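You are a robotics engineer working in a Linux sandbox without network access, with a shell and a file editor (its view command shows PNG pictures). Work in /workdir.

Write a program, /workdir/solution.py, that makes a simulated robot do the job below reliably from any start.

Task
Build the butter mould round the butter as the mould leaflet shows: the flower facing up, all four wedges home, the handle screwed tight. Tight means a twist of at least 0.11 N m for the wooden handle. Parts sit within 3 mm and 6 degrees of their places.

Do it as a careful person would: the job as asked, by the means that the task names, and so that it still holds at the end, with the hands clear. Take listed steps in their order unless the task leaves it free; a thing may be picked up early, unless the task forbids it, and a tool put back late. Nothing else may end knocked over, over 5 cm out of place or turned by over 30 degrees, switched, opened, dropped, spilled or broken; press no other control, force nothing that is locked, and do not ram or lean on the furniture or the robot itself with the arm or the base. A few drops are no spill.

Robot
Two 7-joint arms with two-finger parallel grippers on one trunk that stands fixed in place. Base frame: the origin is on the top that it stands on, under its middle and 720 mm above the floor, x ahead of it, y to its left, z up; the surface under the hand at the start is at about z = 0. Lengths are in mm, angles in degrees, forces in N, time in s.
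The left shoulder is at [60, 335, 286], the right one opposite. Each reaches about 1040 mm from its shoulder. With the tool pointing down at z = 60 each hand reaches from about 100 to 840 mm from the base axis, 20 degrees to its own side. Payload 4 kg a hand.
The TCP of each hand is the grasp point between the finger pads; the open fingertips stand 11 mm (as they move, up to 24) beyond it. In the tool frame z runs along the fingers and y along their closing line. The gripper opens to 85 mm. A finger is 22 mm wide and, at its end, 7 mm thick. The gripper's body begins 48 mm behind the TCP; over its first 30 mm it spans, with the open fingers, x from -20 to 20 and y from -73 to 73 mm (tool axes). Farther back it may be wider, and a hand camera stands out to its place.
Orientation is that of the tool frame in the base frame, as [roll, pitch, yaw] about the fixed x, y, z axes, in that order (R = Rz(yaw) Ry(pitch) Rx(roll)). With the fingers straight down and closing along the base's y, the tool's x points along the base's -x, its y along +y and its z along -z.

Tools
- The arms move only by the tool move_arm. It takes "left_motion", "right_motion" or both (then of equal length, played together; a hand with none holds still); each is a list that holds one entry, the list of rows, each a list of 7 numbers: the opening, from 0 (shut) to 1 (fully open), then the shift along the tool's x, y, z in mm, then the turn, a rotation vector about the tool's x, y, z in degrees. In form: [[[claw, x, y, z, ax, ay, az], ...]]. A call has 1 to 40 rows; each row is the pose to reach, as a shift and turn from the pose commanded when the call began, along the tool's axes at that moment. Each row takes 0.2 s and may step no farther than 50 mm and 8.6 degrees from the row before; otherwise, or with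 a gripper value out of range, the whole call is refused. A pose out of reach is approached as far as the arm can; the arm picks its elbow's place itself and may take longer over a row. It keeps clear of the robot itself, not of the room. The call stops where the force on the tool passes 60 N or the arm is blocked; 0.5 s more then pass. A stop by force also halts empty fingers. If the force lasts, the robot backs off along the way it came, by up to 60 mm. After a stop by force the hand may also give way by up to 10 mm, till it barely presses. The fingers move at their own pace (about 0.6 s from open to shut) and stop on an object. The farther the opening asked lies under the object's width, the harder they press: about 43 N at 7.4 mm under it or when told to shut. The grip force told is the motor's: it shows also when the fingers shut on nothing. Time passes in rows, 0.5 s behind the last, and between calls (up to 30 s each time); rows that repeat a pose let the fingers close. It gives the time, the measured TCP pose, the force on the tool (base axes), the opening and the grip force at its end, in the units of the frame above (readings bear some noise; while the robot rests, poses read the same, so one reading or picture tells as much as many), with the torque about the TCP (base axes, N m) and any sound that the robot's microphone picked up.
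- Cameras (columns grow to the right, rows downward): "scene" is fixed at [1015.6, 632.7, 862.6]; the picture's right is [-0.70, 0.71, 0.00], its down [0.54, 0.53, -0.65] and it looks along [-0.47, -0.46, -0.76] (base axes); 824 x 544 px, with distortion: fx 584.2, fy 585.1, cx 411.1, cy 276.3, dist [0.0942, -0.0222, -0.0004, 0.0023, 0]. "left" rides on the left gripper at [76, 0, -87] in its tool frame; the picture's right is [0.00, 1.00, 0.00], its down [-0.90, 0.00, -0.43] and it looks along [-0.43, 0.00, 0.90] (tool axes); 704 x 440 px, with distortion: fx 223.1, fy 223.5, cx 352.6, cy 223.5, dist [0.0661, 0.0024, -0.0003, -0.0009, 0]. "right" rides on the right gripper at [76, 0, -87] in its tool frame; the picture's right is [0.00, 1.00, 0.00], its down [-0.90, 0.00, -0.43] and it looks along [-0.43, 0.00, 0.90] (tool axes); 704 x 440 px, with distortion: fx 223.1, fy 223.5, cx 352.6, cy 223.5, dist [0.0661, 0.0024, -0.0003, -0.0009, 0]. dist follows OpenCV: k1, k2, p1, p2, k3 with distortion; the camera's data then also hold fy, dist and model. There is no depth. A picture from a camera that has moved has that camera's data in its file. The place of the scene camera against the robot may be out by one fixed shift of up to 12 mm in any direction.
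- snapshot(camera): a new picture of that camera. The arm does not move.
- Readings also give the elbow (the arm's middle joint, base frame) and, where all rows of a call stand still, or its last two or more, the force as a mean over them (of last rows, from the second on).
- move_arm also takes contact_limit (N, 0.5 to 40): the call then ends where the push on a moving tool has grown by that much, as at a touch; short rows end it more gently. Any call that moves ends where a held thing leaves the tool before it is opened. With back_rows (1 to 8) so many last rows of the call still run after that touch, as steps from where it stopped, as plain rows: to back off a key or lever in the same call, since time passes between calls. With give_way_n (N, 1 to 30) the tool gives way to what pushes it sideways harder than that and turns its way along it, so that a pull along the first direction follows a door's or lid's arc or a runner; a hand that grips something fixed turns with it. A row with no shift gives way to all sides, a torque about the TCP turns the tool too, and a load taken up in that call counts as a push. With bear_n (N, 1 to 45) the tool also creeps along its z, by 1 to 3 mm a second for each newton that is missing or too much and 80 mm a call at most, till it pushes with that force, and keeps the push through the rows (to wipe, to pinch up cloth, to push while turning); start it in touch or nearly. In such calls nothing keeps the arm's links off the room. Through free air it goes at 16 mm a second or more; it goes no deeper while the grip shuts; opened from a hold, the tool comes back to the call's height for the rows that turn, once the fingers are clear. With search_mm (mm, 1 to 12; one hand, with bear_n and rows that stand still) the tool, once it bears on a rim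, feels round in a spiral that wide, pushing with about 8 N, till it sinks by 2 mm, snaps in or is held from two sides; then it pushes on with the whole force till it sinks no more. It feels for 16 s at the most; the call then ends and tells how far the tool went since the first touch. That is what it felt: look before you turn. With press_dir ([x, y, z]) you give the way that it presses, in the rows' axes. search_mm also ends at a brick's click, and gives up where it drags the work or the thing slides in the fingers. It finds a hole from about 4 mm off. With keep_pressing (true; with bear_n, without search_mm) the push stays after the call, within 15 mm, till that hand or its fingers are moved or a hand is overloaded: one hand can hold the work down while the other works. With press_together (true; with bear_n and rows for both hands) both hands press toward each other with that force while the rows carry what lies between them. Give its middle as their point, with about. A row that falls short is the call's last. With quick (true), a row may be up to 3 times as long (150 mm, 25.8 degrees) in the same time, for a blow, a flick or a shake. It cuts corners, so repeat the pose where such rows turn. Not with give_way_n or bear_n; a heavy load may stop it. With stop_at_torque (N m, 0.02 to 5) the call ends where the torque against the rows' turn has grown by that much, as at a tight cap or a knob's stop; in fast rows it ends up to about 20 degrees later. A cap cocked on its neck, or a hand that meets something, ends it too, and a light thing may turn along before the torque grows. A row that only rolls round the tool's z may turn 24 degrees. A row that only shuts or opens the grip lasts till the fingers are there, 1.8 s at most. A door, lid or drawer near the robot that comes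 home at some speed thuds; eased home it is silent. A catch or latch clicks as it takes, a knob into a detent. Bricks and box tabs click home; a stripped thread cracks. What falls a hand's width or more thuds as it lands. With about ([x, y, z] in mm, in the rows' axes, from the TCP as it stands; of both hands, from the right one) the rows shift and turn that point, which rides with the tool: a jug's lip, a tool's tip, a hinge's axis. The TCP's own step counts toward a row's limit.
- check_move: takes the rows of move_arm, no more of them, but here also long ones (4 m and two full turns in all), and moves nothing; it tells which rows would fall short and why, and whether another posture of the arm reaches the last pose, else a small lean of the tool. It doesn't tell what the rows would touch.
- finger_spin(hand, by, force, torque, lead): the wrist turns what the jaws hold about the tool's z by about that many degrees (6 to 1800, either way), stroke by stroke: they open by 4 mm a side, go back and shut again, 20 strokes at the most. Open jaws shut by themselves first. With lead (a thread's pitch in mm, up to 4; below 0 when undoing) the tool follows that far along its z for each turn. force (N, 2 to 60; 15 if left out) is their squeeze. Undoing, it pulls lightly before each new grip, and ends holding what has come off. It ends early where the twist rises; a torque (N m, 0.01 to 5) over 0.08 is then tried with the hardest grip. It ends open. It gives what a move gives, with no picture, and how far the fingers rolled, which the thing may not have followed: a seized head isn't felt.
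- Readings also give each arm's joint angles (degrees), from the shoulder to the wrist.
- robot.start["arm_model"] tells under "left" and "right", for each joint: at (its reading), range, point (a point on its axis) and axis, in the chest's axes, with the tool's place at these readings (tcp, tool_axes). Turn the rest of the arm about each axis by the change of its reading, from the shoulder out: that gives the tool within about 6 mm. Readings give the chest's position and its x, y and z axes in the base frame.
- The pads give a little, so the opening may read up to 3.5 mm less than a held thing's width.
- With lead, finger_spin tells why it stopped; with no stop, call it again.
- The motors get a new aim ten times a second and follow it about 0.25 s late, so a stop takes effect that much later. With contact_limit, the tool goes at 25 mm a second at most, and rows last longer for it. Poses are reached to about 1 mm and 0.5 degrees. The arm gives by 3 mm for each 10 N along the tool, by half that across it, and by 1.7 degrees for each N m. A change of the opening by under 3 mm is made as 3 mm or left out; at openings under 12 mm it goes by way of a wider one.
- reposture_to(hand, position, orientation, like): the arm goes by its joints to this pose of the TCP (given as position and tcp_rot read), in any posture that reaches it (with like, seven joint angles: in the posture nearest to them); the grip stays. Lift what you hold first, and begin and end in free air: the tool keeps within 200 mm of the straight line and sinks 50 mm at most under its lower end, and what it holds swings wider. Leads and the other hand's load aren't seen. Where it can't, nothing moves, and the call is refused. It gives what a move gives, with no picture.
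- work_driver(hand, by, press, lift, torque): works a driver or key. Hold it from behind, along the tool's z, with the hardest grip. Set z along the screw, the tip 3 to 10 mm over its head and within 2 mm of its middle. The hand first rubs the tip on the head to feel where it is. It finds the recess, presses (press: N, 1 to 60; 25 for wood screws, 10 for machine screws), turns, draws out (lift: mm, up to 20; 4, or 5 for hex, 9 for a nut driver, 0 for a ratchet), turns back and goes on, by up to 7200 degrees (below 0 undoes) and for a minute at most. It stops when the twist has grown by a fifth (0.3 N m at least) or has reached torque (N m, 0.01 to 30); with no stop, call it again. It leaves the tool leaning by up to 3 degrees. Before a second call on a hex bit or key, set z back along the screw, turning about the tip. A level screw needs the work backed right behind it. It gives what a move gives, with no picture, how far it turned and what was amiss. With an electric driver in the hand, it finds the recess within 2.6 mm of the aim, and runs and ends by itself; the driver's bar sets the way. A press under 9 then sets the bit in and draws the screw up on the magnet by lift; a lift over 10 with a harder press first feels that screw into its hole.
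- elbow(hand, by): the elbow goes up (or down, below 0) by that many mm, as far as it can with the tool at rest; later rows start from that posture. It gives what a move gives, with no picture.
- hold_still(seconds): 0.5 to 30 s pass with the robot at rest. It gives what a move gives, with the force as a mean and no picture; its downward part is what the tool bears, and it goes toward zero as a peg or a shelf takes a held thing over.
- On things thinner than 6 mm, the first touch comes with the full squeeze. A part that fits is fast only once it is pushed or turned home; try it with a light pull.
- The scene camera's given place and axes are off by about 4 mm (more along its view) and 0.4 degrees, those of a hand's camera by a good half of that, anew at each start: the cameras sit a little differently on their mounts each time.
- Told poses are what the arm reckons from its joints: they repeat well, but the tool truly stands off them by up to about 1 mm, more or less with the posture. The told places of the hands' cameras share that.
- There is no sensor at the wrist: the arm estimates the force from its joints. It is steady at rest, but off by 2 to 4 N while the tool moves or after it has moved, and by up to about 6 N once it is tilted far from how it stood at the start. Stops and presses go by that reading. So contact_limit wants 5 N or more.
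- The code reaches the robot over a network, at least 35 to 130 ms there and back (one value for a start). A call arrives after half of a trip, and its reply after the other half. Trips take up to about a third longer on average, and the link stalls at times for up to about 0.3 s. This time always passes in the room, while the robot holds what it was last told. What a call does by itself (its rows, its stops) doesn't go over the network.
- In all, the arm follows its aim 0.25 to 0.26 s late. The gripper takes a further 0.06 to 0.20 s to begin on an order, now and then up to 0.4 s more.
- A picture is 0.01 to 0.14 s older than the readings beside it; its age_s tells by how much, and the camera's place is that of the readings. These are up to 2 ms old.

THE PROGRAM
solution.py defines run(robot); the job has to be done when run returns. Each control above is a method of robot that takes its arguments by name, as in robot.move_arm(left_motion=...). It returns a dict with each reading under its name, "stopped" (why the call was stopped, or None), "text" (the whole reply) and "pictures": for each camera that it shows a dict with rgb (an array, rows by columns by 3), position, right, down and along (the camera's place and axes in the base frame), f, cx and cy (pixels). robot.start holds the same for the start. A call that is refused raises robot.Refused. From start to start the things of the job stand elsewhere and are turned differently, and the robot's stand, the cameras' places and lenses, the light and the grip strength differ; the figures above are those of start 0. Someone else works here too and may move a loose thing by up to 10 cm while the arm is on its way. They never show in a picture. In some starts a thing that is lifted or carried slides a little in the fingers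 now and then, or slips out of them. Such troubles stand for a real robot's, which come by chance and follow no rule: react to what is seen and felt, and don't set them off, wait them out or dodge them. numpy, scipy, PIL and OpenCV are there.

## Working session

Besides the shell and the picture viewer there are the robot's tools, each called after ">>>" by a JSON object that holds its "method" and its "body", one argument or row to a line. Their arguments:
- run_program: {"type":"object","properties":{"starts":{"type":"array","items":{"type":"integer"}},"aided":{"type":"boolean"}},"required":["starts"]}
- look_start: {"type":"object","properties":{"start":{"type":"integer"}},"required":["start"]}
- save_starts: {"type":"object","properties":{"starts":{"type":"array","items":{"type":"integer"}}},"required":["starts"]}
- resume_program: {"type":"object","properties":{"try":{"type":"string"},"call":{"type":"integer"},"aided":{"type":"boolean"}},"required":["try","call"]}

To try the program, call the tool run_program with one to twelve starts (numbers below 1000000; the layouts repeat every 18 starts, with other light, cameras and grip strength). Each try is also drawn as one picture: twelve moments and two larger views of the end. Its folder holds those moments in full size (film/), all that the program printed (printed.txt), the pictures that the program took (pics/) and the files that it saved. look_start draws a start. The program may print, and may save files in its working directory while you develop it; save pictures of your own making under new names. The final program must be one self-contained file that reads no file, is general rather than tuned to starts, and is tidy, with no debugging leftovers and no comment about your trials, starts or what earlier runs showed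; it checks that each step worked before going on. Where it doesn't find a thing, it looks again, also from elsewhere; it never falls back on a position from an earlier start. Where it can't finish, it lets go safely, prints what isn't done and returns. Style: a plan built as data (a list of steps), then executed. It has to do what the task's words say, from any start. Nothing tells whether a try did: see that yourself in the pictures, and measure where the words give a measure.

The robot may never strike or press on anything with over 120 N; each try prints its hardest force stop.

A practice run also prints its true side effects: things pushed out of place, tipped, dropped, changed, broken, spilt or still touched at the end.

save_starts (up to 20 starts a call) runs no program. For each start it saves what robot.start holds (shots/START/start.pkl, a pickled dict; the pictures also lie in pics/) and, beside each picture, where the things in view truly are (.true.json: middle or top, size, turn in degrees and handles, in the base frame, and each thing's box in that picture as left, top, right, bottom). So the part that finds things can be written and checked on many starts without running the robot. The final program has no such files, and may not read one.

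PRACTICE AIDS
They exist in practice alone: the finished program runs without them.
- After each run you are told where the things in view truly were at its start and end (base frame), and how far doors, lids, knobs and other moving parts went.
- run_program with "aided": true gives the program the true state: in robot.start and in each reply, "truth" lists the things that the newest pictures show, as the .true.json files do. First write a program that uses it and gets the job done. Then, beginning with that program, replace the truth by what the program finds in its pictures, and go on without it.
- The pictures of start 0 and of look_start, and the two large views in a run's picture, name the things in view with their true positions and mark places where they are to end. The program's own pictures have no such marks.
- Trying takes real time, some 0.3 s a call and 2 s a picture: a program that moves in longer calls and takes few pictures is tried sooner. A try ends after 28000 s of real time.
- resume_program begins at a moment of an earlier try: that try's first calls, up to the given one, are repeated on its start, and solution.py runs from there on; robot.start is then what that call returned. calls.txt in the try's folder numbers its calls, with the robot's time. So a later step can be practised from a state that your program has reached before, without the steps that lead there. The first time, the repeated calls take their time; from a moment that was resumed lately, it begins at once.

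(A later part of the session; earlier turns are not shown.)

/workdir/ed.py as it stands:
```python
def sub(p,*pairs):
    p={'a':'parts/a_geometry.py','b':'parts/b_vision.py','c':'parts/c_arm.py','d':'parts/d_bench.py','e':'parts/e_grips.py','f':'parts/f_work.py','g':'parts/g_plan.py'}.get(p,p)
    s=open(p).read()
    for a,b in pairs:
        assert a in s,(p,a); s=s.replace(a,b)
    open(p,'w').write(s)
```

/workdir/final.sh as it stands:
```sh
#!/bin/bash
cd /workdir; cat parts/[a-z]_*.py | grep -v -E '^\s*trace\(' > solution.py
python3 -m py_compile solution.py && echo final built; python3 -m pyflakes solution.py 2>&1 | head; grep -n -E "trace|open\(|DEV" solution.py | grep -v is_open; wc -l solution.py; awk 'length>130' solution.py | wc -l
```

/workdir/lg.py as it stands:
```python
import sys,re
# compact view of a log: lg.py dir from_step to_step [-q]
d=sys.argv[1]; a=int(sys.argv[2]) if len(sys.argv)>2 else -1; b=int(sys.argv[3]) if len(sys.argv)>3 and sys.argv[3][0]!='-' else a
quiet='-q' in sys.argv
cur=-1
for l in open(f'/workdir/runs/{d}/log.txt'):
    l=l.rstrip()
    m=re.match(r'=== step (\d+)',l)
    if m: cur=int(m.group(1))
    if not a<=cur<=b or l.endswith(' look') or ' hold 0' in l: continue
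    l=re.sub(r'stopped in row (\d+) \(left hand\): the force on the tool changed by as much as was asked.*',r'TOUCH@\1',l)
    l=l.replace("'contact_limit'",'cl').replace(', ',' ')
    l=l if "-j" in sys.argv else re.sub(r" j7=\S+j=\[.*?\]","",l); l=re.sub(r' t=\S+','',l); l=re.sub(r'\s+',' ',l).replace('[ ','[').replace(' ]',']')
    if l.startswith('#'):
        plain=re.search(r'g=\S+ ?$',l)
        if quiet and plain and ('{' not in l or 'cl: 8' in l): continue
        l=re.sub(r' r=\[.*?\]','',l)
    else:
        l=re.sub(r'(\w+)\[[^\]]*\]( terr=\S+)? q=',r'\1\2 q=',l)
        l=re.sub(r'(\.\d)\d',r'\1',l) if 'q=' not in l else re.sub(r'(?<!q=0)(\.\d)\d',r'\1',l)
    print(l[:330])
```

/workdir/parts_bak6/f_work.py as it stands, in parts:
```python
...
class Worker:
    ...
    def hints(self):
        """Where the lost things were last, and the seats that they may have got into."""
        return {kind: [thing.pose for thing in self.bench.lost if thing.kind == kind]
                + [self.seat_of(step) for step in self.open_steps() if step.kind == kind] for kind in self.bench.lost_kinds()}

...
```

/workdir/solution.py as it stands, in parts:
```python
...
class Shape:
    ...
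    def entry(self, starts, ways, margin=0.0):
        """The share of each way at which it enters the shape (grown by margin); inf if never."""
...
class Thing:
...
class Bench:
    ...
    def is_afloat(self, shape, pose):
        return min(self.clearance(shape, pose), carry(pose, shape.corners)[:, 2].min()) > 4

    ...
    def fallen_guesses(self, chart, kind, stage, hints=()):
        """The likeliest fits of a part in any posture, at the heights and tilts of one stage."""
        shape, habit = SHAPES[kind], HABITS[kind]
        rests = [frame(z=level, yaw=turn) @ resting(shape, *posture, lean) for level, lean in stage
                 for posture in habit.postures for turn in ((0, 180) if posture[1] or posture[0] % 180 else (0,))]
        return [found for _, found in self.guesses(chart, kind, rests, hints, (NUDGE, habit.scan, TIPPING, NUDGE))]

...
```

>>> {"method": "run_program", "body": {
  "starts": [218,219,220,222,223,224,226,228],
  "aided": true
}}

```text
start 218: the program ran to its end; ended at 991 s after 519 calls; force stops 0; side effects: none; picture: runs/058_start218/film.png
truly, at the start (base frame, mm): mould end middle [484.0, -45.0, 46.0], turned 173.0 degrees; mould side middle [603.0, -60.0, 43.0], turned 83.0 degrees; mould end middle [424.0, -38.0, 46.0], turned 173.0 degrees; mould side middle [543.0, -53.0, 43.0], turned 83.0 degrees; locking wedge middle [624.0, 405.0, 47.0], turned 92.0 degrees; locking wedge middle [622.0, 451.0, 47.0], turned 92.0 degrees; locking wedge middle [620.0, 497.0, 47.0], turned 92.0 degrees; locking wedge middle [618.0, 543.0, 47.0], turned 92.0 degrees; flower plate middle [468.0, 369.0, 18.0], turned 156.0 degrees; cold butter block middle [524.0, 470.0, 29.0], turned -178.0 degrees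; mould lid middle [521.0, 555.0, 32.0], turned -178.0 degrees; wooden handle middle [702.0, 346.0, 17.0], turned 3.0 degrees; mould leaflet middle [263.0, 224.0, 133.0], turned 88.0 degrees; butter board middle [516.0, 470.0, 21.0], turned 92.0 degrees; mould wall board middle [519.0, -49.0, 5.0], turned 83.0 degrees; mould base middle [500.0, 200.0, 15.0], turned 90.0 degrees
truly, at the end (base frame, mm): mould end middle [499.0, 260.0, 60.0], turned -90.0 degrees; mould side middle [536.0, 199.0, 63.0], turned 90.0 degrees; mould end middle [499.0, 140.0, 60.0], turned -90.0 degrees; mould side middle [463.0, 201.0, 63.0], turned 90.0 degrees; locking wedge middle [624.0, 405.0, 47.0], turned 92.0 degrees; locking wedge middle [622.0, 451.0, 47.0], turned 92.0 degrees; locking wedge middle [619.0, 497.0, 47.0], turned 92.0 degrees; locking wedge middle [618.0, 543.0, 47.0], turned 92.0 degrees; cold butter block middle [500.0, 199.0, 65.0], turned 91.0 degrees; mould lid middle [521.0, 555.0, 32.0], turned -178.0 degrees; wooden handle middle [702.0, 346.0, 17.0], turned 3.0 degrees; mould base middle [500.0, 200.0, 15.0], turned 90.0 degrees; mould leaflet middle [260.0, 224.0, 133.0], turned 89.0 degrees; butter board middle [516.0, 470.0, 21.0], turned 92.0 degrees; mould wall board middle [519.0, -49.0, 5.0], turned 83.0 degrees
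Setback: the side has slipped.
Setback: the side has slipped.
Setback: the side is not where it was.
cpu 423 calls 519

start 219: the program ran to its end; ended at 642 s after 302 calls; force stops 0; side effects: none; picture: runs/058_start219/film.png
truly, at the start (base frame, mm): mould end middle [480.0, -72.0, 46.0], turned 178.0 degrees; mould side middle [600.0, -77.0, 43.0], turned 88.0 degrees; mould end middle [420.0, -70.0, 46.0], turned 178.0 degrees; mould side middle [540.0, -74.0, 43.0], turned 88.0 degrees; locking wedge middle [611.0, 395.0, 47.0], turned 91.0 degrees; locking wedge middle [610.0, 441.0, 47.0], turned 91.0 degrees; locking wedge middle [609.0, 487.0, 47.0], turned 91.0 degrees; locking wedge middle [608.0, 533.0, 47.0], turned 91.0 degrees; flower plate middle [443.0, 364.0, 18.0], turned -170.0 degrees; cold butter block middle [513.0, 461.0, 29.0], turned -179.0 degrees; mould lid middle [511.0, 546.0, 32.0], turned -179.0 degrees; wooden handle middle [647.0, 256.0, 17.0], turned 36.0 degrees; butter board middle [505.0, 461.0, 21.0], turned 91.0 degrees; mould wall board middle [515.0, -73.0, 5.0], turned 88.0 degrees; mould leaflet middle [255.0, 209.0, 133.0], turned 92.0 degrees; mould base middle [500.0, 200.0, 15.0], turned 90.0 degrees
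truly, at the end (base frame, mm): mould end middle [501.0, 259.0, 60.0], turned -90.0 degrees; mould side middle [537.0, 198.0, 63.0], turned -91.0 degrees; mould end middle [500.0, 139.0, 60.0], turned -90.0 degrees; mould side middle [464.0, 199.0, 63.0], turned -90.0 degrees; locking wedge middle [611.0, 395.0, 47.0], turned 91.0 degrees; locking wedge middle [610.0, 441.0, 47.0], turned 91.0 degrees; locking wedge middle [609.0, 487.0, 47.0], turned 91.0 degrees; locking wedge middle [608.0, 533.0, 47.0], turned 91.0 degrees; cold butter block middle [500.0, 199.0, 65.0], turned 90.0 degrees; mould lid middle [511.0, 546.0, 32.0], turned -179.0 degrees; wooden handle middle [647.0, 256.0, 17.0], turned 36.0 degrees; mould base middle [500.0, 200.0, 15.0], turned 90.0 degrees; mould leaflet middle [254.0, 209.0, 133.0], turned 92.0 degrees; butter board middle [505.0, 461.0, 21.0], turned 91.0 degrees; mould wall board middle [515.0, -73.0, 5.0], turned 88.0 degrees
Setback: the side has slipped.
Setback: the side has slipped.
cpu 318 calls 302

start 220: the program ran to its end; ended at 851 s after 370 calls; force stops 0; side effects: none; picture: runs/058_start220/film.png
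truly, at the start (base frame, mm): mould end middle [490.0, -57.0, 46.0], turned -178.0 degrees; mould side middle [610.0, -53.0, 43.0], turned 92.0 degrees; mould end middle [430.0, -58.0, 46.0], turned -178.0 degrees; mould side middle [550.0, -55.0, 43.0], turned 92.0 degrees; locking wedge middle [618.0, 389.0, 47.0], turned 90.0 degrees; locking wedge middle [618.0, 435.0, 47.0], turned 90.0 degrees; locking wedge middle [618.0, 481.0, 47.0], turned 90.0 degrees; locking wedge middle [618.0, 527.0, 47.0], turned 90.0 degrees; flower plate middle [415.0, 536.0, 18.0], turned 89.0 degrees; cold butter block middle [521.0, 458.0, 29.0], turned 180.0 degrees; mould lid middle [521.0, 543.0, 32.0], turned 180.0 degrees; wooden handle middle [522.0, 607.0, 17.0], turned -79.0 degrees; butter board middle [513.0, 458.0, 21.0], turned 90.0 degrees; mould base middle [500.0, 200.0, 15.0], turned 90.0 degrees; mould wall board middle [525.0, -56.0, 5.0], turned 92.0 degrees; mould leaflet middle [263.0, 223.0, 133.0], turned 96.0 degrees
truly, at the end (base frame, mm): mould end middle [500.0, 260.0, 60.0], turned -90.0 degrees; mould side middle [536.0, 200.0, 63.0], turned -90.0 degrees; mould end middle [500.0, 140.0, 60.0], turned -90.0 degrees; mould side middle [464.0, 200.0, 63.0], turned -90.0 degrees; locking wedge middle [618.0, 389.0, 47.0], turned 90.0 degrees; locking wedge middle [618.0, 435.0, 47.0], turned 90.0 degrees; locking wedge middle [618.0, 481.0, 47.0], turned 90.0 degrees; locking wedge middle [618.0, 527.0, 47.0], turned 90.0 degrees; cold butter block middle [500.0, 200.0, 65.0], turned 90.0 degrees; mould lid middle [521.0, 543.0, 32.0], turned 180.0 degrees; wooden handle middle [522.0, 607.0, 17.0], turned -79.0 degrees; mould base middle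 [500.0, 200.0, 15.0], turned 90.0 degrees; mould leaflet middle [262.0, 223.0, 133.0], turned 96.0 degrees; butter board middle [513.0, 458.0, 21.0], turned 90.0 degrees; mould wall board middle [525.0, -56.0, 5.0], turned 92.0 degrees
Setback: the side has slipped.
Setback: the side has slipped.
cpu 380 calls 370

start 222: the program ran to its end; ended at 467 s after 243 calls; force stops 0; side effects: none; picture: runs/058_start222/film.png
truly, at the start (base frame, mm): mould end middle [480.0, -69.0, 46.0], turned -179.0 degrees; mould side middle [600.0, -67.0, 43.0], turned 91.0 degrees; mould end middle [420.0, -70.0, 46.0], turned -179.0 degrees; mould side middle [540.0, -68.0, 43.0], turned 91.0 degrees; locking wedge middle [614.0, 396.0, 47.0], turned 90.0 degrees; locking wedge middle [614.0, 442.0, 47.0], turned 90.0 degrees; locking wedge middle [614.0, 488.0, 47.0], turned 90.0 degrees; locking wedge middle [614.0, 534.0, 47.0], turned 90.0 degrees; flower plate middle [543.0, 351.0, 18.0], turned -176.0 degrees; cold butter block middle [517.0, 465.0, 29.0], turned 180.0 degrees; mould lid middle [517.0, 550.0, 32.0], turned 180.0 degrees; wooden handle middle [427.0, 352.0, 27.0], turned 143.0 degrees; butter board middle [509.0, 465.0, 21.0], turned 90.0 degrees; mould leaflet middle [261.0, 228.0, 133.0], turned 96.0 degrees; mould base middle [500.0, 200.0, 15.0], turned 90.0 degrees; mould wall board middle [515.0, -68.0, 5.0], turned 91.0 degrees
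truly, at the end (base frame, mm): mould end middle [499.0, 260.0, 60.0], turned -90.0 degrees; mould side middle [536.0, 201.0, 63.0], turned 90.0 degrees; mould end middle [499.0, 140.0, 60.0], turned -90.0 degrees; mould side middle [463.0, 200.0, 63.0], turned 90.0 degrees; locking wedge middle [614.0, 396.0, 47.0], turned 90.0 degrees; locking wedge middle [614.0, 442.0, 47.0], turned 90.0 degrees; locking wedge middle [614.0, 488.0, 47.0], turned 90.0 degrees; locking wedge middle [614.0, 534.0, 47.0], turned 90.0 degrees; cold butter block middle [500.0, 199.0, 65.0], turned 90.0 degrees; mould lid middle [517.0, 550.0, 32.0], turned 180.0 degrees; wooden handle middle [425.0, 350.0, 27.0], turned -145.0 degrees; mould base middle [500.0, 200.0, 15.0], turned 90.0 degrees; mould leaflet middle [261.0, 228.0, 133.0], turned 96.0 degrees; butter board middle [509.0, 465.0, 21.0], turned 90.0 degrees; mould wall board middle [515.0, -68.0, 5.0], turned 91.0 degrees
Setback: the side has slipped.
Setback: the side has slipped.
cpu 122 calls 243

start 223: the program ran to its end; ended at 632 s after 289 calls; force stops 0; side effects: none; picture: runs/058_start223/film.png
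truly, at the start (base frame, mm): mould end middle [476.0, -52.0, 46.0], turned -176.0 degrees; mould side middle [595.0, -43.0, 43.0], turned 94.0 degrees; mould end middle [416.0, -57.0, 46.0], turned -176.0 degrees; mould side middle [535.0, -48.0, 43.0], turned 94.0 degrees; locking wedge middle [597.0, 396.0, 47.0], turned 91.0 degrees; locking wedge middle [596.0, 442.0, 47.0], turned 91.0 degrees; locking wedge middle [595.0, 488.0, 47.0], turned 91.0 degrees; locking wedge middle [594.0, 534.0, 47.0], turned 91.0 degrees; flower plate middle [500.0, 378.0, 18.0], turned -179.0 degrees; cold butter block middle [498.0, 463.0, 29.0], turned -179.0 degrees; mould lid middle [497.0, 548.0, 32.0], turned -179.0 degrees; wooden handle middle [398.0, 600.0, 20.0], turned 86.0 degrees; butter board middle [490.0, 463.0, 21.0], turned 91.0 degrees; mould wall board middle [511.0, -50.0, 5.0], turned 94.0 degrees; mould base middle [500.0, 200.0, 15.0], turned 90.0 degrees; mould leaflet middle [242.0, 219.0, 133.0], turned 89.0 degrees
truly, at the end (base frame, mm): mould end middle [500.0, 260.0, 60.0], turned -90.0 degrees; mould side middle [536.0, 200.0, 63.0], turned 90.0 degrees; mould end middle [500.0, 140.0, 60.0], turned -90.0 degrees; mould side middle [464.0, 201.0, 63.0], turned 90.0 degrees; locking wedge middle [597.0, 396.0, 47.0], turned 91.0 degrees; locking wedge middle [596.0, 442.0, 47.0], turned 91.0 degrees; locking wedge middle [595.0, 488.0, 47.0], turned 91.0 degrees; locking wedge middle [594.0, 534.0, 47.0], turned 91.0 degrees; cold butter block middle [499.0, 200.0, 65.0], turned 90.0 degrees; mould lid middle [497.0, 548.0, 32.0], turned -179.0 degrees; wooden handle middle [400.0, 600.0, 20.0], turned 64.0 degrees; mould base middle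 [500.0, 200.0, 15.0], turned 90.0 degrees; butter board middle [490.0, 463.0, 21.0], turned 91.0 degrees; mould leaflet middle [242.0, 219.0, 133.0], turned 89.0 degrees; mould wall board middle [511.0, -50.0, 5.0], turned 94.0 degrees
Setback: the side has slipped.
Setback: the side has slipped.
cpu 164 calls 289

start 224: the program ran to its end; ended at 626 s after 300 calls; force stops 0; side effects: none; picture: runs/058_start224/film.png
truly, at the start (base frame, mm): mould end middle [482.0, -50.0, 46.0], turned 164.0 degrees; mould side middle [597.0, -84.0, 43.0], turned 74.0 degrees; mould end middle [424.0, -33.0, 46.0], turned 164.0 degrees; mould side middle [539.0, -67.0, 43.0], turned 74.0 degrees; locking wedge middle [600.0, 383.0, 47.0], turned 91.0 degrees; locking wedge middle [600.0, 429.0, 47.0], turned 91.0 degrees; locking wedge middle [599.0, 475.0, 47.0], turned 91.0 degrees; locking wedge middle [599.0, 521.0, 47.0], turned 91.0 degrees; flower plate middle [659.0, 303.0, 8.0], turned 62.0 degrees; cold butter block middle [503.0, 451.0, 29.0], turned -179.0 degrees; mould lid middle [502.0, 536.0, 32.0], turned -179.0 degrees; wooden handle middle [673.0, 557.0, 17.0], turned -48.0 degrees; butter board middle [495.0, 451.0, 21.0], turned 91.0 degrees; mould wall board middle [515.0, -60.0, 5.0], turned 74.0 degrees; mould base middle [500.0, 200.0, 15.0], turned 90.0 degrees; mould leaflet middle [246.0, 215.0, 133.0], turned 89.0 degrees
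truly, at the end (base frame, mm): mould end middle [501.0, 140.0, 60.0], turned -89.0 degrees; mould side middle [537.0, 201.0, 63.0], turned -90.0 degrees; mould end middle [500.0, 260.0, 60.0], turned -89.0 degrees; mould side middle [464.0, 198.0, 63.0], turned 90.0 degrees; locking wedge middle [600.0, 383.0, 47.0], turned 91.0 degrees; locking wedge middle [600.0, 429.0, 47.0], turned 91.0 degrees; locking wedge middle [599.0, 475.0, 47.0], turned 91.0 degrees; locking wedge middle [599.0, 521.0, 47.0], turned 91.0 degrees; cold butter block middle [500.0, 200.0, 65.0], turned 90.0 degrees; mould lid middle [502.0, 536.0, 32.0], turned -179.0 degrees; wooden handle middle [673.0, 557.0, 17.0], turned -48.0 degrees; mould base middle [500.0, 200.0, 15.0], turned 90.0 degrees; butter board middle [495.0, 451.0, 21.0], turned 91.0 degrees; mould leaflet middle [246.0, 215.0, 133.0], turned 89.0 degrees; mould wall board middle [515.0, -60.0, 5.0], turned 74.0 degrees
Setback: the side has slipped.
Setback: the side has slipped.
cpu 189 calls 300

start 226: the program ran to its end; ended at 610 s after 290 calls; force stops 0; side effects: none; picture: runs/058_start226/film.png
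truly, at the start (base frame, mm): mould end middle [474.0, -64.0, 46.0], turned -174.0 degrees; mould side middle [593.0, -52.0, 43.0], turned 96.0 degrees; mould end middle [414.0, -70.0, 46.0], turned -174.0 degrees; mould side middle [533.0, -58.0, 43.0], turned 96.0 degrees; locking wedge middle [610.0, 409.0, 47.0], turned 95.0 degrees; locking wedge middle [606.0, 455.0, 47.0], turned 95.0 degrees; locking wedge middle [602.0, 501.0, 47.0], turned 95.0 degrees; locking wedge middle [597.0, 547.0, 47.0], turned 95.0 degrees; flower plate middle [664.0, 183.0, 8.0], turned 31.0 degrees; cold butter block middle [507.0, 469.0, 29.0], turned -175.0 degrees; mould lid middle [499.0, 554.0, 32.0], turned -175.0 degrees; wooden handle middle [288.0, 627.0, 17.0], turned -59.0 degrees; butter board middle [499.0, 469.0, 21.0], turned 95.0 degrees; mould leaflet middle [246.0, 214.0, 133.0], turned 89.0 degrees; mould base middle [500.0, 200.0, 15.0], turned 90.0 degrees; mould wall board middle [508.0, -61.0, 5.0], turned 96.0 degrees
truly, at the end (base frame, mm): mould end middle [501.0, 260.0, 60.0], turned -91.0 degrees; mould side middle [537.0, 199.0, 63.0], turned 90.0 degrees; mould end middle [500.0, 140.0, 60.0], turned -91.0 degrees; mould side middle [464.0, 201.0, 63.0], turned 90.0 degrees; locking wedge middle [610.0, 409.0, 47.0], turned 95.0 degrees; locking wedge middle [606.0, 455.0, 47.0], turned 95.0 degrees; locking wedge middle [602.0, 501.0, 47.0], turned 95.0 degrees; locking wedge middle [597.0, 547.0, 47.0], turned 95.0 degrees; cold butter block middle [500.0, 199.0, 65.0], turned 90.0 degrees; mould lid middle [499.0, 554.0, 32.0], turned -175.0 degrees; wooden handle middle [288.0, 627.0, 17.0], turned -59.0 degrees; mould base middle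 [500.0, 200.0, 15.0], turned 90.0 degrees; mould leaflet middle [244.0, 214.0, 133.0], turned 89.0 degrees; butter board middle [499.0, 469.0, 21.0], turned 95.0 degrees; mould wall board middle [508.0, -61.0, 5.0], turned 96.0 degrees
Setback: the side has slipped.
Setback: the side has slipped.
cpu 160 calls 290

start 228: the program ran to its end; ended at 1388 s after 628 calls; force stops 0; side effects: none; picture: runs/058_start228/film.png
truly, at the start (base frame, mm): mould end middle [487.0, -44.0, 46.0], turned 174.0 degrees; mould side middle [606.0, -56.0, 43.0], turned 84.0 degrees; mould end middle [427.0, -38.0, 46.0], turned 174.0 degrees; mould side middle [546.0, -50.0, 43.0], turned 84.0 degrees; locking wedge middle [615.0, 396.0, 47.0], turned 90.0 degrees; locking wedge middle [615.0, 442.0, 47.0], turned 90.0 degrees; locking wedge middle [615.0, 488.0, 47.0], turned 90.0 degrees; locking wedge middle [615.0, 534.0, 47.0], turned 90.0 degrees; flower plate middle [576.0, 683.0, 8.0], turned -121.0 degrees; cold butter block middle [518.0, 465.0, 29.0], turned 180.0 degrees; mould lid middle [518.0, 550.0, 32.0], turned 180.0 degrees; wooden handle middle [328.0, 483.0, 17.0], turned 56.0 degrees; mould leaflet middle [249.0, 239.0, 133.0], turned 94.0 degrees; mould base middle [500.0, 200.0, 15.0], turned 90.0 degrees; butter board middle [510.0, 465.0, 21.0], turned 90.0 degrees; mould wall board middle [521.0, -48.0, 5.0], turned 84.0 degrees
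truly, at the end (base frame, mm): mould end middle [500.0, 260.0, 60.0], turned -90.0 degrees; mould side middle [536.0, 200.0, 63.0], turned 90.0 degrees; mould end middle [499.0, 141.0, 60.0], turned -90.0 degrees; mould side middle [464.0, 200.0, 63.0], turned -90.0 degrees; locking wedge middle [615.0, 396.0, 47.0], turned 90.0 degrees; locking wedge middle [615.0, 442.0, 47.0], turned 90.0 degrees; locking wedge middle [615.0, 488.0, 47.0], turned 90.0 degrees; locking wedge middle [615.0, 534.0, 47.0], turned 90.0 degrees; cold butter block middle [500.0, 201.0, 65.0], turned 90.0 degrees; mould lid middle [518.0, 550.0, 32.0], turned -180.0 degrees; wooden handle middle [326.0, 482.0, 17.0], turned 36.0 degrees; mould base middle [500.0, 200.0, 15.0], turned 90.0 degrees; butter board middle [510.0, 465.0, 21.0], turned 90.0 degrees; mould leaflet middle [244.0, 236.0, 133.0], turned 95.0 degrees; mould wall board middle [521.0, -48.0, 5.0], turned 84.0 degrees
Setback: the base is not where it was.
Setback: the end has not been found.
Setback: the side is not where it was.
Setback: the side has slipped.
Setback: the side is not where it was.
Setback: the side is not where it was.
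cpu 1086 calls 628
```

```bash
cd /workdir; python3 lg.py 058_start228 4 4 -q | grep -v -E "elbo" | cut -c1-190 | head -64
```

```text
=== step 4 near side (resume at call 115) cpu 51
 grip: side[547.6 -49.7 9.6 0.0 -0.0 84.3] terr=1.9 1.4 [547.6 -49.7 69.1 179.9 0.0 -95.6] 42 [464.5 201.1 29.9 -0.0 0.0 90.2] [464.5 201.1 89.4 -179.9 -0.0 -89.7]
 inspect: side terr=1.9 q=0.79 l=86 n=277 [547.7 -49.6 10.3 -0.0 0.0 84.3] fit#37
 held: side terr=62.7 q=0.58 l=58 n=57 [411.7 206.2 34.3 -0.1 5.5 -89.9] [-0.9 -0.0 14.5 -0.0 -5.8 0.4] fit#38
 base: base terr=1.3 q=0.32 l=32 n=340 [501.8 200.8 -0.2 -0.0 0.0 0.1] fit#39
 SETBACK the base is not where it was (resume at call 129) cpu 51
 held: side terr=60.8 q=0.49 l=49 n=59 [379.3 669.7 99.4 -0.1 -0.1 46.4] [-0.0 0.0 0.0 0.0 0.0 -0.1] fit#40
#134 move 30 {cl: 6} p=[379.0 668.0 80.4] F=[-0.2 0.6 1.4] w=15.9 g=25.0 TOUCH@22
 held: side terr=59.4 q=0.50 l=50 n=58 [546.1 -50.3 109.8 0. 0.1 84.1] [-0.0 0.2 -0.3 0.0 0.1 -0.0] fit#41
#138 move 30 {cl: 6} p=[545.8 -52.1 90.9] F=[-1.3 1.5 3.1] w=15.9 g=24.7 TOUCH@22
 found: base terr=0.9 q=0.68 l=68 n=774 [500.7 200.6 0. 0. -0. 0.2]
 hunted#148 5s lost: []
 review: base terr=0.9 q=0.68 l=68 n=774 [500.7 200.6 0. 0. -0. 0.2]
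 review: end terr=20.4 q=0.18 l=22 n=568 [500.3 141.9 24.4 -0.0 -0.0 1.2]
 review: end terr=5.1 q=0.45 l=37 n=501 [500.9 269.6 24.9 -0.0 0.0 -0.0]
 review: butter terr=2.4 q=0.74 l=59 n=344 [500.3 204.7 45.5 0.0 -0.0 -92.4]
 suspect: end terr=1.4 q=0.78 l=82 n=383 [500.9 260.4 25.4 -10.8 0.1 0.2] fit#42
 over: q=0.52 l=58 n=324 [501.0 273.7 95.3 170. 0.4 0.3]
 found: end terr=1.5 q=0.78 l=69 n=385 [500.9 260.4 25.4 -10.8 0.1 0.2]
 suspect: end terr=105.0 q=0.18 l=14 n=484 [401.2 71.0 82.1 -141.3 -38.0 67.0] fit#43
 over: q=0.18 l=14 n=531 [373.8 118.8 40.0 38.2 -37.3 66.1]
 suspect: end terr=90.9 q=0.14 l=10 n=490 [447.8 147.0 166.6 143.9 -47.7 -57.5] fit#44
 over: q=0.17 l=14 n=509 [436.6 87.9 129.8 -34.5 -49.5 -58.5]
 hunted#148 221s lost: ['end']
=== step 4 near side (resume at call 362) cpu 939
 grip: side[547.7 -49.6 10.3 -0.0 0.0 84.3] terr=58.6 1.4 [547.6 -49.5 69.8 -179.9 -0.0 -95.6] 42 [464.5 201.3 30.4 0.0 0.1 90.1] [464.6 201.5 89.9 179.9 -0.1 -89.8]
 inspect: side terr=58.6 q=0.25 l=46 n=269 [546.6 -43.0 11.0 -0.1 -0. 84.6] fit#75
 SETBACK the side is not where it was (resume at call 368) cpu 940
 suspect: side terr=1.6 q=0.86 l=83 n=503 [552.4 14.7 20.1 -0.1 -6.7 84.2] fit#76
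 found: side terr=1.4 q=0.86 l=83 n=503 [552.4 14.7 20.0 -0.1 -6.7 84.2]
 hunted#380 20s lost: []
 review: side terr=2.0 q=0.85 l=92 n=632 [607.5 -55.4 10.6 -0.0 0.0 84.3]
 review: board terr=1.4 q=0.59 l=50 n=387 [522.3 -48.1 -0. -0. 0. 84.3]
 review: side terr=1.4 q=0.85 l=82 n=662 [552.4 14.6 20.1 -0.0 -6.6 84.2]
=== step 4 near side (resume at call 387) cpu 961
 grip: side[552.4 14.6 20.1 -0.0 -6.6 84.2] terr=1.5 1.4 [551.6 7.8 79.2 -179.9 6.6 -95.7] 42 [464.5 201.3 30.4 0.0 0.1 90.1] [464.6 201.5 89.9 179.9 -0.1 -89.8]
 inspect: side terr=1.5 q=0.78 l=77 n=272 [552.5 14.8 20.6 -0.1 -6.4 84.2] fit#77
 held: side terr=1.5 q=0.80 l=80 n=49 [412.6 202.3 48.2 -0.1 0.2 -89.9] [-0.0 0.2 0.8 0.0 -0.1 -0.0] fit#78
 base: base terr=1.9 q=0.70 l=70 n=308 [500.9 201.1 0.3 -0.2 0.0 0.2] fit#79
 base:host: end terr=1.6 q=0.70 l=70 n=41 [499.8 261.1 24.2 -0.2 0.0 0.2] [0.5 -0.1 0.0 0.0 -0.0 0.1] fit#80
 base:host: end terr=1.0 q=0.79 l=79 n=109 [501.0 141.5 24.7 -0.2 -0.0 0.1] [0.1 0.1 0.0 -0.0 -0.0 0.0] fit#81
 held: side terr=1.4 q=0.80 l=80 n=49 [421.1 201.6 34.6 0.1 -0.0 -89.9] [-0.0 -0.0 0.2 -0.0 0.0 -0.0] fit#82
 base: base terr=1.6 q=0.72 l=72 n=279 [500.8 201.0 0.3 -0.2 0.0 0.1] fit#83
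 base:host: end terr=1.3 q=0.67 l=67 n=33 [500.0 261.1 24.2 -0.2 -0.0 0.3] [0.1 0.0 0.0 0.0 -0.0 0.1] fit#84
 base:host: end terr=1.1 q=0.78 l=78 n=97 [500.9 141.4 24.7 -0.2 -0.1 0.0] [0.0 -0.0 0.0 -0.0 -0.0 -0.0] fit#85
#401 move 8 {cl: 5} p=[421.1 201.4 89.7] F=[-1.3 0.6 0.7] w=15.9 g=25.3 TOUCH@7
 touched: [0.3 -43.6 -0.9 -0.0 0.1 -0.0]
 settled: side terr=1.5 q=0.68 l=68 n=49 [420.1 200.9 30.4 0. 0. -90.] [-0.2 -0.7 -0. 0. 0. -0.1]
#405 move 18 {cl: 9} p=[444.7 202.5 89.9] F=[-2.0 -0.4 -1.8] w=15.9 g=24.9
 slid: [-0.1 -20.5 0.1 -0.2 -0.1 -0.2]
 base: base terr=1.5 q=0.76 l=76 n=346 [501.0 200.7 0.1 -0.2 0.0 0.2] fit#86
 base:host: end terr=1.1 q=0.82 l=82 n=68 [500.1 260.9 24.0 -0.1 -0.0 0.1] [-0.0 0.0 0.0 0.0 -0.0 -0.1] fit#87
 base:host: end terr=1.2 q=0.77 l=77 n=92 [501.1 141.1 24.5 -0.2 -0.1 0.2] [-0.1 0.0 0. 0.0 -0.0 0.1] fit#88
#412 move 11 {cl: 6} p=[465.1 201.1 111.3] F=[-1.2 -0.1 -0.3] w=15.9 g=24.3
 home: [0.3 0.1 0.2 -0.1 -0. -0.2]
 base: base terr=1.4 q=0.72 l=72 n=323 [501.2 200.8 0.3 -0.2 0.0 0.1] fit#89
 confirm: side terr=1.3 q=0.81 l=81 n=71 [464.6 202.6 29.8 -0.0 -0.0 -90.0] [-1.6 -0.1 -0.5 0.0 0.1 -0.1] fit#90
```

```bash
cd /workdir && ./final.sh; awk 'length>130{print FILENAME": "FNR": "length}' parts/*.py
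```

```text
final built
python3.13: No module named pyflakes
1869 solution.py
1
parts/d_bench.py: 307: 132
parts/e_grips.py: 161: 136
```

```bash
cd /workdir && python3 - <<'E'
from ed import sub
sub('d',('''            ranked = sorted(((found.quality - 0.12 * self.is_afloat(shape, found.pose), Thing(kind, found.pose))
                             for found in self.fallen_guesses(charts[kind], kind, stage, hints[kind])), key=lambda entry: -entry[0])
''','''            fits = self.fallen_guesses(charts[kind], kind, stage, hints[kind])
            ranked = sorted(((found.quality - 0.12 * self.is_afloat(shape, found.pose), Thing(kind, found.pose))
                             for found in fits), key=lambda entry: -entry[0])
'''))
E
./final.sh; cat nm.py | head -20; python3 nm.py; cp solution.py final_059.py; rm -rf parts_059; cp -r parts parts_059
```

```text
final built
python3.13: No module named pyflakes
1870 solution.py
0
# nm.py run pic...: call numbers of pictures
import sys,glob,os
d=sys.argv[1]; N=sorted(int(os.path.basename(f).split("_")[0]) for f in glob.glob(f"runs/{d}/pics/*left.json"))[1:]
L=[l.split() for l in open(f'runs/{d}/calls.txt')]; C=[int(l[0]) for l in L if l[-1]=='snapshot']
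print(len(N),len(C),{p:C[N.index(int(p))] for p in sys.argv[2:]})Traceback (most recent call last):
  File "/workdir/nm.py", line 3, in <module>
    d=sys.argv[1]; N=sorted(int(os.path.basename(f).split("_")[0]) for f in glob.glob(f"runs/{d}/pics/*left.json"))[1:]
      ~~~~~~~~^^^
IndexError: list index out of range
```

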